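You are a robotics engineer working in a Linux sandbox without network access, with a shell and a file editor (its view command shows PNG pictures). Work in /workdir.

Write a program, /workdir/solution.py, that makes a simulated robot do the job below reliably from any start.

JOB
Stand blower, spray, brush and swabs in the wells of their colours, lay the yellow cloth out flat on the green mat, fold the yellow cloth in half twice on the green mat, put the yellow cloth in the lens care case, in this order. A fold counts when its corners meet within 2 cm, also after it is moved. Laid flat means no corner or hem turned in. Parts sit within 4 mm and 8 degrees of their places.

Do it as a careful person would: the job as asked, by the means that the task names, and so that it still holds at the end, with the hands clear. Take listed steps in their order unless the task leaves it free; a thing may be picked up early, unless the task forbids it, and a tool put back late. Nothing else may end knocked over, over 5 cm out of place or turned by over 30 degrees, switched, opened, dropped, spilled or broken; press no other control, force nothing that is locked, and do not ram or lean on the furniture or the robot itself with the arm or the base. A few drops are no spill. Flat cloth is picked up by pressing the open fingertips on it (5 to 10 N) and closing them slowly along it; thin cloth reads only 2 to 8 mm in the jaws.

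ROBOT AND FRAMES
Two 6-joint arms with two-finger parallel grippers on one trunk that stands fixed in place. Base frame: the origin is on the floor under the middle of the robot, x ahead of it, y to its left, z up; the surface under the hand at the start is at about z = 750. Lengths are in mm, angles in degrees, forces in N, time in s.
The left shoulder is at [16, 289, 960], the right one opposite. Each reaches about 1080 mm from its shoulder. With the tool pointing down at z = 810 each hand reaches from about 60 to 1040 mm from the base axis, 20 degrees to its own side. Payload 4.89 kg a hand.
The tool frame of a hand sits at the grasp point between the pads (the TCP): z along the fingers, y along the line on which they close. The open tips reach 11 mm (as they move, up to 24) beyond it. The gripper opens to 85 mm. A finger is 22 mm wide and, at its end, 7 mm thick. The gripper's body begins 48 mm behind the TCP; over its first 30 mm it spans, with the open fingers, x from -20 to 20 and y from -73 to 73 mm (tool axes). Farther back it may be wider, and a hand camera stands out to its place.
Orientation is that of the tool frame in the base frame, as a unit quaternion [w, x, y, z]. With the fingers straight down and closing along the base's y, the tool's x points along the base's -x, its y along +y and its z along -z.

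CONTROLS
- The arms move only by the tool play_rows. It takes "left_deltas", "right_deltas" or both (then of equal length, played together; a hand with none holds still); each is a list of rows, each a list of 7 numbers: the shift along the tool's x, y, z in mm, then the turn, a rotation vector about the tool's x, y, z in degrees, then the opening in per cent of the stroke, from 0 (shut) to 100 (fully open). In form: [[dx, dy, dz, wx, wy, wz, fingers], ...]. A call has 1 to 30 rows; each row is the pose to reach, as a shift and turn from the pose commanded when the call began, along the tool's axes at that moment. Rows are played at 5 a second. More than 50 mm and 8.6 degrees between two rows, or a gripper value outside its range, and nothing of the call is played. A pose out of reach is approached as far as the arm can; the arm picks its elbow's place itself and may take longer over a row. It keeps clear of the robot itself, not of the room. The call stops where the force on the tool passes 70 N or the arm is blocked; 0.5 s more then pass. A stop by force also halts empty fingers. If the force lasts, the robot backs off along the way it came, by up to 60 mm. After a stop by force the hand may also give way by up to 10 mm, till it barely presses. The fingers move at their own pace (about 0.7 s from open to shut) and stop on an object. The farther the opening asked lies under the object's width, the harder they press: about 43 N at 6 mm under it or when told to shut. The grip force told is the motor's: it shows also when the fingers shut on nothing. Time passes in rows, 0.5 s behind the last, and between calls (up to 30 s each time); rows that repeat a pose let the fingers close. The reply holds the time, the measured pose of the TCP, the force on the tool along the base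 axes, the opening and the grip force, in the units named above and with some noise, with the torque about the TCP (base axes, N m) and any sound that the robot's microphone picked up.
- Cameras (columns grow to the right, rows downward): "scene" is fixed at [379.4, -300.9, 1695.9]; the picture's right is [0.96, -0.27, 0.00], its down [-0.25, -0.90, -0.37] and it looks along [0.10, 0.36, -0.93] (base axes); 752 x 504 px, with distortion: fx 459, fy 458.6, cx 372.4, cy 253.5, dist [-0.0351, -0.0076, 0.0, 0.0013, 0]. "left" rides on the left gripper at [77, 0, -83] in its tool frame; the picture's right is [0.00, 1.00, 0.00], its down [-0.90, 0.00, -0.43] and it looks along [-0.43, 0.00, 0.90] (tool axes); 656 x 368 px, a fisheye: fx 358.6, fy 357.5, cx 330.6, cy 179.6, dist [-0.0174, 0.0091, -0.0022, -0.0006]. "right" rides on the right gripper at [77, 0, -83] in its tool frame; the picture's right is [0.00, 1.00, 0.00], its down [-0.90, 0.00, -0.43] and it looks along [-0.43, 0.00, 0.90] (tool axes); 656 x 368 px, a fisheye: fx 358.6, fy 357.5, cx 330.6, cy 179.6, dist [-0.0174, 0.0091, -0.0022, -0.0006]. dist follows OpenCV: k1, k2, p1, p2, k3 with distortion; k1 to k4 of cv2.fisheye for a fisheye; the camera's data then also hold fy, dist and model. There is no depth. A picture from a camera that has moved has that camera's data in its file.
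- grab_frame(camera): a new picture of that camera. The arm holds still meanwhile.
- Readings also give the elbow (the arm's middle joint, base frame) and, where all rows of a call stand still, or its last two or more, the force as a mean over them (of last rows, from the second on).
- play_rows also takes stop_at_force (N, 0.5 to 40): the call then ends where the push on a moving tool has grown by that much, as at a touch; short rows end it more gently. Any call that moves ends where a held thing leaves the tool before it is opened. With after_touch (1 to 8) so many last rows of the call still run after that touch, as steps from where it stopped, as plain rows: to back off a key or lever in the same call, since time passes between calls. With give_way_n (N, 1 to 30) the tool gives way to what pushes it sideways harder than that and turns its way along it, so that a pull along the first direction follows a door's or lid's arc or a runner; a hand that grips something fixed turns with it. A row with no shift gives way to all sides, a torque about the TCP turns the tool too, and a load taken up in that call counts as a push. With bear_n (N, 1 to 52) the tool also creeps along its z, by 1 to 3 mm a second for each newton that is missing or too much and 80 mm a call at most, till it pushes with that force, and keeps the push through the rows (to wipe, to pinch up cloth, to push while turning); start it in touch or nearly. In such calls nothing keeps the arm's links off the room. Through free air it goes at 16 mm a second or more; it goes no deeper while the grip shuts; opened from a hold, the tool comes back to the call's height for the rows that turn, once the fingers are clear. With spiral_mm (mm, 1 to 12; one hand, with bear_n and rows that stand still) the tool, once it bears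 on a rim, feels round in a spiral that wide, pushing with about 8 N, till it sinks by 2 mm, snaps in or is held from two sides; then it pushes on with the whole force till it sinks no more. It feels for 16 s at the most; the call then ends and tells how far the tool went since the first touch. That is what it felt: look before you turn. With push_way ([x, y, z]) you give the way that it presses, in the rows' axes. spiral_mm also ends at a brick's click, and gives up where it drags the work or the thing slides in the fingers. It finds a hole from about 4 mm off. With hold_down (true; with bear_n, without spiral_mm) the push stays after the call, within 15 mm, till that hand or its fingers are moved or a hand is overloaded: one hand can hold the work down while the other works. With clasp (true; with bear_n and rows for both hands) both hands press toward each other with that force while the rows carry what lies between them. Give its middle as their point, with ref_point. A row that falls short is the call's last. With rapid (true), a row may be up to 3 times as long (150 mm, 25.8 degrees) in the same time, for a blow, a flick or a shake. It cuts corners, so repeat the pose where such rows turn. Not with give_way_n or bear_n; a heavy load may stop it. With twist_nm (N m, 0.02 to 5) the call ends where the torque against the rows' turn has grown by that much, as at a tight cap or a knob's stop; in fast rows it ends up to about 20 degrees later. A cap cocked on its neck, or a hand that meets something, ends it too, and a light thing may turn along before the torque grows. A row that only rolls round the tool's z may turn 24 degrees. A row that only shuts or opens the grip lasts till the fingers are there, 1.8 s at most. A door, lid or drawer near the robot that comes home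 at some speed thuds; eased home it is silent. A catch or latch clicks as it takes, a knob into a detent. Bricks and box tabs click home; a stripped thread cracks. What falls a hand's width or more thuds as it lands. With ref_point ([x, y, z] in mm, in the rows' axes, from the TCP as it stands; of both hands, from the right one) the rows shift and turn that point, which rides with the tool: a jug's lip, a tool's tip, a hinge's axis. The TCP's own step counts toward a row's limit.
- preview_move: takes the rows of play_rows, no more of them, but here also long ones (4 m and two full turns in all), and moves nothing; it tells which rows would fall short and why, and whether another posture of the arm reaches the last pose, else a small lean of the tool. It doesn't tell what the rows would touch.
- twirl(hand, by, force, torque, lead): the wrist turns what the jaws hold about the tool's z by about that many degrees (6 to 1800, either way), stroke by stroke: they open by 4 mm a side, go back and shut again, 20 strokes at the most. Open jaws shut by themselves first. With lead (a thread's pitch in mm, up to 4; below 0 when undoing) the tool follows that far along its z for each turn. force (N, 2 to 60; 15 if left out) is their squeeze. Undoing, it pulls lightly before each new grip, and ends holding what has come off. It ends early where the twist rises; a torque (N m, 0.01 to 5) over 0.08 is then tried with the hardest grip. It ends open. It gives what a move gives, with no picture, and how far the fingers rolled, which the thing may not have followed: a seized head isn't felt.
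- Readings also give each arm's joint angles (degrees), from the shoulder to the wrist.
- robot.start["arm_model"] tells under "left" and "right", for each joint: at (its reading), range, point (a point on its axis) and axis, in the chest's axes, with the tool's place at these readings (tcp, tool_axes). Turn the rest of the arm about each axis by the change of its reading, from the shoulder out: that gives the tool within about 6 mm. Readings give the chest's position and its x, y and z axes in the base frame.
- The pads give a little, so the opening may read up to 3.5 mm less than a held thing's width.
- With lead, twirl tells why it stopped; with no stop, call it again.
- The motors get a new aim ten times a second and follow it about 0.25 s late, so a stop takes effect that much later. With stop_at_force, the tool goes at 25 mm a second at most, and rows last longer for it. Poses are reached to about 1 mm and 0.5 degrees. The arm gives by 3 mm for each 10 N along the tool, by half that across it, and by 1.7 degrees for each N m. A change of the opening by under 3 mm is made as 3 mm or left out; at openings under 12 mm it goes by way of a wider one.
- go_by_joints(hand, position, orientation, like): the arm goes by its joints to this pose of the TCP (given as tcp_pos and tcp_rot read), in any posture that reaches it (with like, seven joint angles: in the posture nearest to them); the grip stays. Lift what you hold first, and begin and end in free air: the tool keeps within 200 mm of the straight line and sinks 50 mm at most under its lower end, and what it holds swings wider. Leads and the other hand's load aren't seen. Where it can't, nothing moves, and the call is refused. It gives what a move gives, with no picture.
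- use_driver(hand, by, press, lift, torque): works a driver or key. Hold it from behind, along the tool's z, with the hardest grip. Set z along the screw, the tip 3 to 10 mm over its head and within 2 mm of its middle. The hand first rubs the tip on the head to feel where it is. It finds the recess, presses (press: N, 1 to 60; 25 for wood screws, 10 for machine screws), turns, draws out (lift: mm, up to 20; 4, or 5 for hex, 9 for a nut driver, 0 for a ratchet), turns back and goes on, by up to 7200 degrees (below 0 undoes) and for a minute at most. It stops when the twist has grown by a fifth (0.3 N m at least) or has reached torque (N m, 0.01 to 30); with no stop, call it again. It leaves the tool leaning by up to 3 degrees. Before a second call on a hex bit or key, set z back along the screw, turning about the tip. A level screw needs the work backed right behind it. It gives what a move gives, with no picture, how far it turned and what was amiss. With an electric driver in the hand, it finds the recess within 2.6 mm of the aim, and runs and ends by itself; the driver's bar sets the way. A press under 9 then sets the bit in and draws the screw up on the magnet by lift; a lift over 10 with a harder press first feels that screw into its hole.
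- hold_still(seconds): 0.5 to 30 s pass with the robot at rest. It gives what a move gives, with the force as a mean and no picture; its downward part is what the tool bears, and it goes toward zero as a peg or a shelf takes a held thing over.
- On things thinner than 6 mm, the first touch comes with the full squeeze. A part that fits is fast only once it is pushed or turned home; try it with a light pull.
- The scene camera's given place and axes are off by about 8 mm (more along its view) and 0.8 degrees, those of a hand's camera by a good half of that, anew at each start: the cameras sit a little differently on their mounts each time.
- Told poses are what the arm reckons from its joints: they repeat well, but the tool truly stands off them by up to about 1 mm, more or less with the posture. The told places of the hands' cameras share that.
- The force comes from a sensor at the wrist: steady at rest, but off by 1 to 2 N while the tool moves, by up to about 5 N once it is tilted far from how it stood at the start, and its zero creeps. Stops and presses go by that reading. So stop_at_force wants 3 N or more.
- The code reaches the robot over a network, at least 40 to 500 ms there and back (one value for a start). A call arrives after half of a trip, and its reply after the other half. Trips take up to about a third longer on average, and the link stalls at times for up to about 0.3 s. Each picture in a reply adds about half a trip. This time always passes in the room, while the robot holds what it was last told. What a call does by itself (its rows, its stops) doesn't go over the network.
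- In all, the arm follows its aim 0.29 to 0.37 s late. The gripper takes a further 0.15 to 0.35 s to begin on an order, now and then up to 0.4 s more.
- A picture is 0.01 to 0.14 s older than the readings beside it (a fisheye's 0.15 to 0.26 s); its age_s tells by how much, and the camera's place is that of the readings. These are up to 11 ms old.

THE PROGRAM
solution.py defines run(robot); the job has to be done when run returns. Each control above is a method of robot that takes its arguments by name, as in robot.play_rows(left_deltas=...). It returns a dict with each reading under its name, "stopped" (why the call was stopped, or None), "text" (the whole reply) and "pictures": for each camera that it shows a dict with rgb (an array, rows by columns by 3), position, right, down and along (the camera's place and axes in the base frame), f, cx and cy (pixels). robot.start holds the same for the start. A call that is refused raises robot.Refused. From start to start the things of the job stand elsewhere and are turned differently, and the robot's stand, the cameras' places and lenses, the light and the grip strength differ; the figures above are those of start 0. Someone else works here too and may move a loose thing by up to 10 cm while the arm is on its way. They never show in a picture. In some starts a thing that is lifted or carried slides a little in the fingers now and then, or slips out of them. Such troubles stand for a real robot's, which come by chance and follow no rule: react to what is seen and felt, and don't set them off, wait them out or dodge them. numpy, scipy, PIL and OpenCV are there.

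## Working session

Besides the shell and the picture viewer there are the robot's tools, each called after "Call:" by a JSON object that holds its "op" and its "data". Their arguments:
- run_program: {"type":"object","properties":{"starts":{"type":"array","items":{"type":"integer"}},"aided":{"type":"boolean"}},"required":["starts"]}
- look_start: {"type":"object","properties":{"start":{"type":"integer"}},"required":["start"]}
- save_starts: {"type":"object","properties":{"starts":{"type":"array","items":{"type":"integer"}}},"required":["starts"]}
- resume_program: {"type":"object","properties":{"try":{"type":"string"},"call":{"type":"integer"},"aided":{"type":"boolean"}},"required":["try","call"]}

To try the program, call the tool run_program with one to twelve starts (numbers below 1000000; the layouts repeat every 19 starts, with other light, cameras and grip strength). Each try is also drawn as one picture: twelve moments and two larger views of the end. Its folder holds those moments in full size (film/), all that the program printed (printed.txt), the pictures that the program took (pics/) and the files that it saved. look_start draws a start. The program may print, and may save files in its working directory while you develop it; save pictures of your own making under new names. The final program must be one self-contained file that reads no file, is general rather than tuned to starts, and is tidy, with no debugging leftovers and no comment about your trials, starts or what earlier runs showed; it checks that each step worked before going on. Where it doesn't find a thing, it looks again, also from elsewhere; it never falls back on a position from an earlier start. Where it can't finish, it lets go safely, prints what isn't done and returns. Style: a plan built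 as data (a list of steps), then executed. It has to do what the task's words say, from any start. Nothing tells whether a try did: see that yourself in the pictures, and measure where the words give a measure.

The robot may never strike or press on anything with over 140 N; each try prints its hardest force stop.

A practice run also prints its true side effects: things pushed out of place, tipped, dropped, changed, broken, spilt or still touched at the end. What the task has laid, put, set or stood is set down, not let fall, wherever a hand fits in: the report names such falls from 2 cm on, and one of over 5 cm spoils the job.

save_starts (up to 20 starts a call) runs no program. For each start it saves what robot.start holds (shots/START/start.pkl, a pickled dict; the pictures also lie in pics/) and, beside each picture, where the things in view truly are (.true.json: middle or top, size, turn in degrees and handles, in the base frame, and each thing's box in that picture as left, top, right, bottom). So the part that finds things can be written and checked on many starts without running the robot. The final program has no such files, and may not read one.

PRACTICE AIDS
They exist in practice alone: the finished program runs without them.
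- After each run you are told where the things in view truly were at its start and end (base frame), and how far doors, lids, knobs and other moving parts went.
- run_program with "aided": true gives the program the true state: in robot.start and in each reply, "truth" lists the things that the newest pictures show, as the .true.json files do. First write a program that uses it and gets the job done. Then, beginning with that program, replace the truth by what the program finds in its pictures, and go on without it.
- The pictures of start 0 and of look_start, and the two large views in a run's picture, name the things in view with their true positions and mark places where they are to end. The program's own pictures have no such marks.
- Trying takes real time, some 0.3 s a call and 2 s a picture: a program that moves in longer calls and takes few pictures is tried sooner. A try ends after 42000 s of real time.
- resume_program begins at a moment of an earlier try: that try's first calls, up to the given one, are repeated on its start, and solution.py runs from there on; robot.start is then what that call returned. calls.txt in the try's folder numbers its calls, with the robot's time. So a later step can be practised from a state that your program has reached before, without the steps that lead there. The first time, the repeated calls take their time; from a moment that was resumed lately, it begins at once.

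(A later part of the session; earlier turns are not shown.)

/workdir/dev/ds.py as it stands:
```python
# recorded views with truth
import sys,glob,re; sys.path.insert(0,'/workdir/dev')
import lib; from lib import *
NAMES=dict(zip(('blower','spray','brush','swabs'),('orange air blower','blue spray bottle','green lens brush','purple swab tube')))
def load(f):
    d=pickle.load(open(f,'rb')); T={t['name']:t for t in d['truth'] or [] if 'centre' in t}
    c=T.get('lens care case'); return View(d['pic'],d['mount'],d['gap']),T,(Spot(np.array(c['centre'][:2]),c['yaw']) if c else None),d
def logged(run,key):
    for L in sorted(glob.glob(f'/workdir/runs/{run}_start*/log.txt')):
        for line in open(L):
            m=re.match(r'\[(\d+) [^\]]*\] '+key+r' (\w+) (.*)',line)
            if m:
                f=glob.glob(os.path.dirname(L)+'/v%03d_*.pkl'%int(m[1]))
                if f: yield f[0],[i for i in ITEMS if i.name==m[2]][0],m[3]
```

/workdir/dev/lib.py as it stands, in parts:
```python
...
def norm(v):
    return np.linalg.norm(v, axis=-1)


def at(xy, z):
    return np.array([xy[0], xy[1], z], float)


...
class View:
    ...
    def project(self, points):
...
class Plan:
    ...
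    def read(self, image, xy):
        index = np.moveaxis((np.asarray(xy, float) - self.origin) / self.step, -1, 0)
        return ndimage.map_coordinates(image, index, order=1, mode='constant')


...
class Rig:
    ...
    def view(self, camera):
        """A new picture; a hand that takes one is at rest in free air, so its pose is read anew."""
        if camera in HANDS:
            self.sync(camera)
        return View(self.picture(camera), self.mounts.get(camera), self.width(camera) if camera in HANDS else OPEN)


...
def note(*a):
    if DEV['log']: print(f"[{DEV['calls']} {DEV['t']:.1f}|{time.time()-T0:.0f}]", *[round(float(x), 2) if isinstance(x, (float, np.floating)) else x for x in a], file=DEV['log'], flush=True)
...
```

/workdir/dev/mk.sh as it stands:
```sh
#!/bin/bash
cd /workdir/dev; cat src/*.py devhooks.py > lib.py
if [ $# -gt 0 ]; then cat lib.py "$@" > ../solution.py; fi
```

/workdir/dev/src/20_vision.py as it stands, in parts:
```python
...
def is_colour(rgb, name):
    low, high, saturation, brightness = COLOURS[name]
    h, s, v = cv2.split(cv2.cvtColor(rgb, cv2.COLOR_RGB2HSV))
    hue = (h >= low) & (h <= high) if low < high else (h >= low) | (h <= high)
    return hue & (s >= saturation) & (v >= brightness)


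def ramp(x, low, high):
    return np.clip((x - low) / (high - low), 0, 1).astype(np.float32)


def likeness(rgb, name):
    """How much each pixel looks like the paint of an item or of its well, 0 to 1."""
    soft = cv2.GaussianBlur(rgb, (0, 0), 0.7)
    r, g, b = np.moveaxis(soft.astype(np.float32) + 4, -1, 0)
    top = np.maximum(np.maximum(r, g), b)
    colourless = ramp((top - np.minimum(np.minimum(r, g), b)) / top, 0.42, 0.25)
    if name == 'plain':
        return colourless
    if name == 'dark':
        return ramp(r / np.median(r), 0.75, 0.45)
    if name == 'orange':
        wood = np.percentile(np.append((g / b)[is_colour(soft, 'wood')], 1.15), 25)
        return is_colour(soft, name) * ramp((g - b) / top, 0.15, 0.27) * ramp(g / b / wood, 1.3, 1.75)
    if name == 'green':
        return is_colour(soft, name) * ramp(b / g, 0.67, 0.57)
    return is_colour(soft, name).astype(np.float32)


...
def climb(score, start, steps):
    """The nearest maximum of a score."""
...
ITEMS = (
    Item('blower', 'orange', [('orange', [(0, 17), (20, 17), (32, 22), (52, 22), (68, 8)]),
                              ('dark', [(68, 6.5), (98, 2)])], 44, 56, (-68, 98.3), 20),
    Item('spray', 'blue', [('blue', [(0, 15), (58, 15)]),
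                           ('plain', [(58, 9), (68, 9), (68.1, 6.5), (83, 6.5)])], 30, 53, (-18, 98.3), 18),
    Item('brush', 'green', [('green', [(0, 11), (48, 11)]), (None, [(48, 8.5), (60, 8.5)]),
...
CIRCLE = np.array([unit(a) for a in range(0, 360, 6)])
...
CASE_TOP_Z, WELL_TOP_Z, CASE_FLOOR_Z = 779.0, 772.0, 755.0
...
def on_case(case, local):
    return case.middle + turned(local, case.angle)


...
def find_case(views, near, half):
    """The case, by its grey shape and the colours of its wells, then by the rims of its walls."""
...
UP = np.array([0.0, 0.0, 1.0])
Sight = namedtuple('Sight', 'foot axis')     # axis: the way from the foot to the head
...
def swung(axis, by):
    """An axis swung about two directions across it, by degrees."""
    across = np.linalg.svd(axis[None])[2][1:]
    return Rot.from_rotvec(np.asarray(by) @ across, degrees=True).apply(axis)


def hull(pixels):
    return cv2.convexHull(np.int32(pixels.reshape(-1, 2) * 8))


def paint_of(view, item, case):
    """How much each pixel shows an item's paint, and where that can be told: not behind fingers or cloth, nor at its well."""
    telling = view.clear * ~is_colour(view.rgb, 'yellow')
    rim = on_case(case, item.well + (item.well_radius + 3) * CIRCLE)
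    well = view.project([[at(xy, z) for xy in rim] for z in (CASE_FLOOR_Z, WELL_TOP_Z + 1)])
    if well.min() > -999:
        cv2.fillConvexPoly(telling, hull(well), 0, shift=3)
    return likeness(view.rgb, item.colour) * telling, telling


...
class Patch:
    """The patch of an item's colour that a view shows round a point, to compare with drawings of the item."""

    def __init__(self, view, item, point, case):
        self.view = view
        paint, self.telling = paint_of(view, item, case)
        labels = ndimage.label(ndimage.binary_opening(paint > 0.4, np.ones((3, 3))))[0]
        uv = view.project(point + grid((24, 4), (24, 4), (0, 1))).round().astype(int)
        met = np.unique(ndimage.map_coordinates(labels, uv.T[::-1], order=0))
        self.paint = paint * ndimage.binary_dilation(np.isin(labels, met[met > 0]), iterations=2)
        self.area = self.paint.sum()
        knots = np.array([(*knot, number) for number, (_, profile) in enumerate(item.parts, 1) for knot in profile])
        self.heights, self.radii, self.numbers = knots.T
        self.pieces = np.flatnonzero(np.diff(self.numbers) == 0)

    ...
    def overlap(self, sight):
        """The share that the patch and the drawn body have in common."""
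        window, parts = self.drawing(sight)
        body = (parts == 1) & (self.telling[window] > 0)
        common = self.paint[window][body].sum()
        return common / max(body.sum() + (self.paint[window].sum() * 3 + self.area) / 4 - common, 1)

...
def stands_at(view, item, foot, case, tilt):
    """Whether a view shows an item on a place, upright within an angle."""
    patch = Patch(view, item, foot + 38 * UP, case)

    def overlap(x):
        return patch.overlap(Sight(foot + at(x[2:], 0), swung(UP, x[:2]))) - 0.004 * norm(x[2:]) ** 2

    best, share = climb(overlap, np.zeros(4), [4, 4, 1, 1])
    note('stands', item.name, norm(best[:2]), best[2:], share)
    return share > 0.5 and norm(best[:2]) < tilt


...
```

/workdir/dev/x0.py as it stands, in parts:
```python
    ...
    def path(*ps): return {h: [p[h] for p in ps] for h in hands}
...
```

```bash
cd /workdir; python - <<'E'
p='dev/src/20_vision.py'; s=open(p).read()
s=s.replace("""        wood = np.percentile(np.append((g / b)[is_colour(soft, 'wood')], 1.15), 25)
        return is_colour(soft, name) * ramp((g - b) / top, 0.15, 0.27) * ramp(g / b / wood, 1.3, 1.75)
""","""        hue, wood = (g - b) / np.maximum(r - b, 1), is_colour(soft, 'wood')
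        deep = ramp((g - b) / top, 0.15, 0.27) * ramp(g / b / np.percentile(np.append((g / b)[wood], 1.15), 25), 1.3, 1.75)
        glaring = ramp(hue - np.percentile(np.append(hue[wood], 0.22), 25), 0.1, 0.15) * ramp(hue, 0.62, 0.55) * ramp(r, 175, 205)
        return np.maximum(is_colour(soft, name) * deep, glaring * ramp((r - b) / r, 0.3, 0.42))
""")
s=s.replace('''def paint_of(view, item, case):
    """How much each pixel shows an item's paint, and where that can be told: not behind fingers or cloth, nor at its well."""
    telling = view.clear * ~is_colour(view.rgb, 'yellow')
    rim = on_case(case, item.well + (item.well_radius + 3) * CIRCLE)
    well = view.project([[at(xy, z) for xy in rim] for z in (CASE_FLOOR_Z, WELL_TOP_Z + 1)])
    if well.min() > -999:
        cv2.fillConvexPoly(telling, hull(well), 0, shift=3)
    return likeness(view.rgb, item.colour) * telling, telling
''','''def well_mask(view, item, case, margin):
    """The pixels that an item's well takes up."""
    mask, rim = np.zeros_like(view.clear), on_case(case, item.well + (item.well_radius + margin) * CIRCLE)
    well = view.project([[at(xy, z) for xy in rim] for z in (CASE_FLOOR_Z + 1, WELL_TOP_Z)])
    if well.min() > -999:
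        cv2.fillConvexPoly(mask, hull(well), 1, shift=3)
    return mask > 0


def paint_of(view, item, case, seated=False):
    """How much each pixel shows an item's paint, and where that can be told: not behind fingers or cloth, nor at its empty well."""
    telling = view.clear * ~is_colour(view.rgb, 'yellow') * (seated | ~well_mask(view, item, case, 3.5))
    return likeness(view.rgb, item.colour) * telling, telling
''')
s=s.replace('''    def __init__(self, view, item, point, case):
        self.view = view
        paint, self.telling = paint_of(view, item, case)
''','''    def __init__(self, view, item, point, case, seated=False):
        self.view = view
        self.well = well_mask(view, item, case, 1.0) & seated
        paint, self.telling = paint_of(view, item, case, seated)
''')
s=s.replace('''        body = (parts == 1) & (self.telling[window] > 0)
        common''','''        body = ((parts == 1) | (parts == 0) & self.well[window]) & (self.telling[window] > 0)
        common''')
s=s.replace('''    patch = Patch(view, item, foot + 38 * UP, case)

    def overlap(x):
        return patch.overlap(Sight(foot + at(x[2:], 0), swung(UP, x[:2]))) - 0.004 * norm(x[2:]) ** 2

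    best, share = climb(overlap, np.zeros(4), [4, 4, 1, 1])
    note('stands', item.name, norm(best[:2]), best[2:], share)
    return share > 0.5 and norm(best[:2]) < tilt
''','''    seated = foot[2] == CASE_FLOOR_Z
    patch = Patch(view, item, foot + 38 * UP, case, seated)

    def overlap(x):
        return patch.overlap(Sight(foot + at(x[2:], 0), swung(UP, x[:2]))) - 0.004 * norm(x[2:]) ** 2

    best, share = climb(overlap, np.zeros(4), [4, 4, 1, 1])
    note('stands', item.name, norm(best[:2]), best[2:], share)
    return share > (0.7 if seated else 0.5) and norm(best[:2]) < tilt
''')
open(p,'w').write(s)
E
dev/mk.sh
cat > /tmp/s.py <<'E'
import sys; sys.path.insert(0,'/workdir/dev')
from ds import *
out={}; last=[]
lib.note=lambda *a: last.append(a)
seen=set()
for f,item,txt in logged('023','stands'):
    v,T,c,d=load(f)
    if f in seen or c is None or v.eye[2]<1000 or norm(v.eye[:2]-c.middle)>330: continue
    seen.add(f); c=find_case([v],c.middle,60)
    if not c: continue
    for it in ITEMS:
        t=T.get(NAMES[it.name]); w=on_case(c,it.well)
        if it is not item and norm(v.eye[:2]-w)<60: continue
        uv=v.project(at(w,790)[None])[0]
        if not (20<uv[0]<636 and 20<uv[1]<240): continue
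        ins=t is not None and norm(np.array(t['centre'][:2])-w)<8
        stands_at(v,it,at(w,CASE_FLOOR_Z),c,6.5); a=last[-1]
        out.setdefault((it.name,ins,it is item),[]).append((round(float(a[4]),2),round(float(a[2]),1),t['tilt'] if ins else -1,f[24:32]))
for k in sorted(out):
    o=out[k]; print(k,len(o),'share',np.percentile([x[0] for x in o],[0,5,50,100]),'tilt',np.percentile([x[1] for x in o],[50,95,100]), (sorted(o)[:2],sorted(o,key=lambda x:-x[1])[:3]) if k[1] else sorted(o)[-2:])
E
time python /tmp/s.py
```

```text
('blower', False, False) 4 share [0.2  0.22 0.41 0.68] tilt [19.65 53.01 57.2 ] [(0.46, 57.2, -1, '39/v339_'), (0.68, 29.3, -1, '46/v116_')]
('blower', False, True) 3 share [0.21 0.21 0.23 0.24] tilt [9.1  9.28 9.3 ] [(0.23, 9.3, -1, '39/v454_'), (0.24, 6.0, -1, '39/v460_')]
('blower', True, False) 30 share [0.35 0.52 0.73 0.91] tilt [1.45 3.31 3.7 ] ([(0.35, 2.0, 1, '41/v100_'), (0.52, 2.6, 0, '37/v062_')], [(0.53, 3.7, 1, '41/v183_'), (0.63, 3.4, 1, '34/v057_'), (0.65, 3.2, 1, '41/v181_')])
('blower', True, True) 21 share [0.73 0.73 0.87 0.92] tilt [1.1 2.4 3.1] ([(0.73, 0.2, 0, '37/v151_'), (0.73, 3.1, 1, '41/v179_')], [(0.73, 3.1, 1, '41/v179_'), (0.83, 2.4, 0, '34/v169_'), (0.9, 2.3, 1, '46/v027_')])
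('brush', False, False) 22 share [0.39 0.45 0.57 0.71] tilt [ 5.   26.69 29.5 ] [(0.7, 20.9, -1, '33/v092_'), (0.71, 20.0, -1, '35/v042_')]
('brush', False, True) 9 share [0.46 0.46 0.48 0.6 ] tilt [25.3 29.1 31.1] [(0.59, 4.9, -1, '51/v449_'), (0.6, 3.6, -1, '51/v451_')]
('brush', True, False) 23 share [0.68 0.68 0.79 0.92] tilt [1.6  3.35 3.6 ] ([(0.68, 0.9, 0, '37/v147_'), (0.68, 2.6, 0, '45/v207_')], [(0.76, 3.6, 1, '35/v190_'), (0.84, 3.4, 1, '36/v161_'), (0.88, 2.9, 1, '34/v105_')])
('brush', True, True) 34 share [0.68 0.7  0.83 0.9 ] tilt [1.8  3.47 3.7 ] ([(0.68, 1.8, 0, '45/v209_'), (0.69, 1.5, 0, '46/v326_')], [(0.83, 3.7, 1, '41/v183_'), (0.87, 3.6, 0, '34/v171_'), (0.84, 3.4, 1, '41/v181_')])
('spray', False, False) 17 share [0.5  0.51 0.58 0.63] tilt [ 5.   21.18 21.5 ] [(0.61, 19.2, -1, '35/v120_'), (0.63, 21.1, -1, '46/v149_')]
('spray', True, False) 56 share [0.81 0.87 0.93 0.96] tilt [1.1  2.12 3.2 ] ([(0.81, 1.1, 1, '39/v341_'), (0.82, 1.8, 1, '41/v100_')], [(0.93, 3.2, 1, '46/v147_'), (0.93, 2.5, 0, '46/v326_'), (0.94, 2.2, 1, '39/v435_')])
('spray', True, True) 12 share [0.78 0.83 0.94 0.96] tilt [1.2  5.31 9.6 ] ([(0.78, 9.6, 1, '46/v116_'), (0.88, 1.3, 1, '35/v058_')], [(0.78, 9.6, 1, '46/v116_'), (0.91, 1.8, 1, '39/v311_'), (0.96, 1.7, 1, '36/v043_')])
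('swabs', False, False) 31 share [0.39 0.41 0.64 0.77] tilt [ 6.1  26.95 27.2 ] [(0.74, 16.6, -1, '35/v058_'), (0.77, 20.4, -1, '33/v107_')]
('swabs', False, True) 2 share [0.52 0.52 0.52 0.52] tilt [19.1  19.82 19.9 ] [(0.52, 18.3, -1, '34/v107_'), (0.52, 19.9, -1, '45/v160_')]
('swabs', True, False) 29 share [0.84 0.91 0.94 0.96] tilt [0.5  1.54 1.8 ] ([(0.84, 0.3, 0, '33/v208_'), (0.91, 0.4, 0, '33/v202_')], [(0.94, 1.8, 0, '34/v169_'), (0.95, 1.7, 0, '34/v171_'), (0.94, 1.3, 0, '37/v151_')])
('swabs', True, True) 13 share [0.92 0.93 0.96 0.97] tilt [0.6 1.1 1.1] ([(0.92, 0.7, 1, '39/v435_'), (0.94, 0.4, 0, '45/v158_')], [(0.97, 1.1, 1, '35/v190_'), (0.94, 1.1, 0, '37/v147_'), (0.96, 0.8, 1, '36/v161_')])
real	0m34.205s
user	0m33.023s
sys	0m0.981s
```

```bash
cd /workdir; ls; ls dev dev/src; wc -l dev/src/*.py dev/devhooks.py dev/e17.py; cat dev/mk.sh
```

```text
dev
pics
plotl.py
runs
shots
solution.py
start0
summ.py
summ.txt
truth.py
dev:
a1.py
a2.py
a3.py
a4.py
a5.py
a6.py
a7.py
base0.py
cl0.py
cm.py
counter
crop.py
cz.py
devhooks.py
ds.py
e1.py
e10.py
e11.py
e12.py
e13.py
e14.py
e15.py
e16.py
e17.py
e2.py
e3.py
e4.py
e5.py
e6.py
e7.py
e8.py
e9.py
it.py
lg.sh
lib.py
lib0.py
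mk.sh
mock.py
mont.py
mounts5.pkl
old_50_cloth_017.py
pv.py
src
src_022
vis0.py
x0.py
x1.py

dev/src:
10_camera.py
20_vision.py
30_motion.py
40_items.py
50_cloth.py
90_main.py
   219 dev/src/10_camera.py
   539 dev/src/20_vision.py
   185 dev/src/30_motion.py
   587 dev/src/40_items.py
   592 dev/src/50_cloth.py
    56 dev/src/90_main.py
    64 dev/devhooks.py
    58 dev/e17.py
  2300 total
#!/bin/bash
cd /workdir/dev; cat src/*.py devhooks.py > lib.py
if [ $# -gt 0 ]; then cat lib.py "$@" > ../solution.py; fi
```

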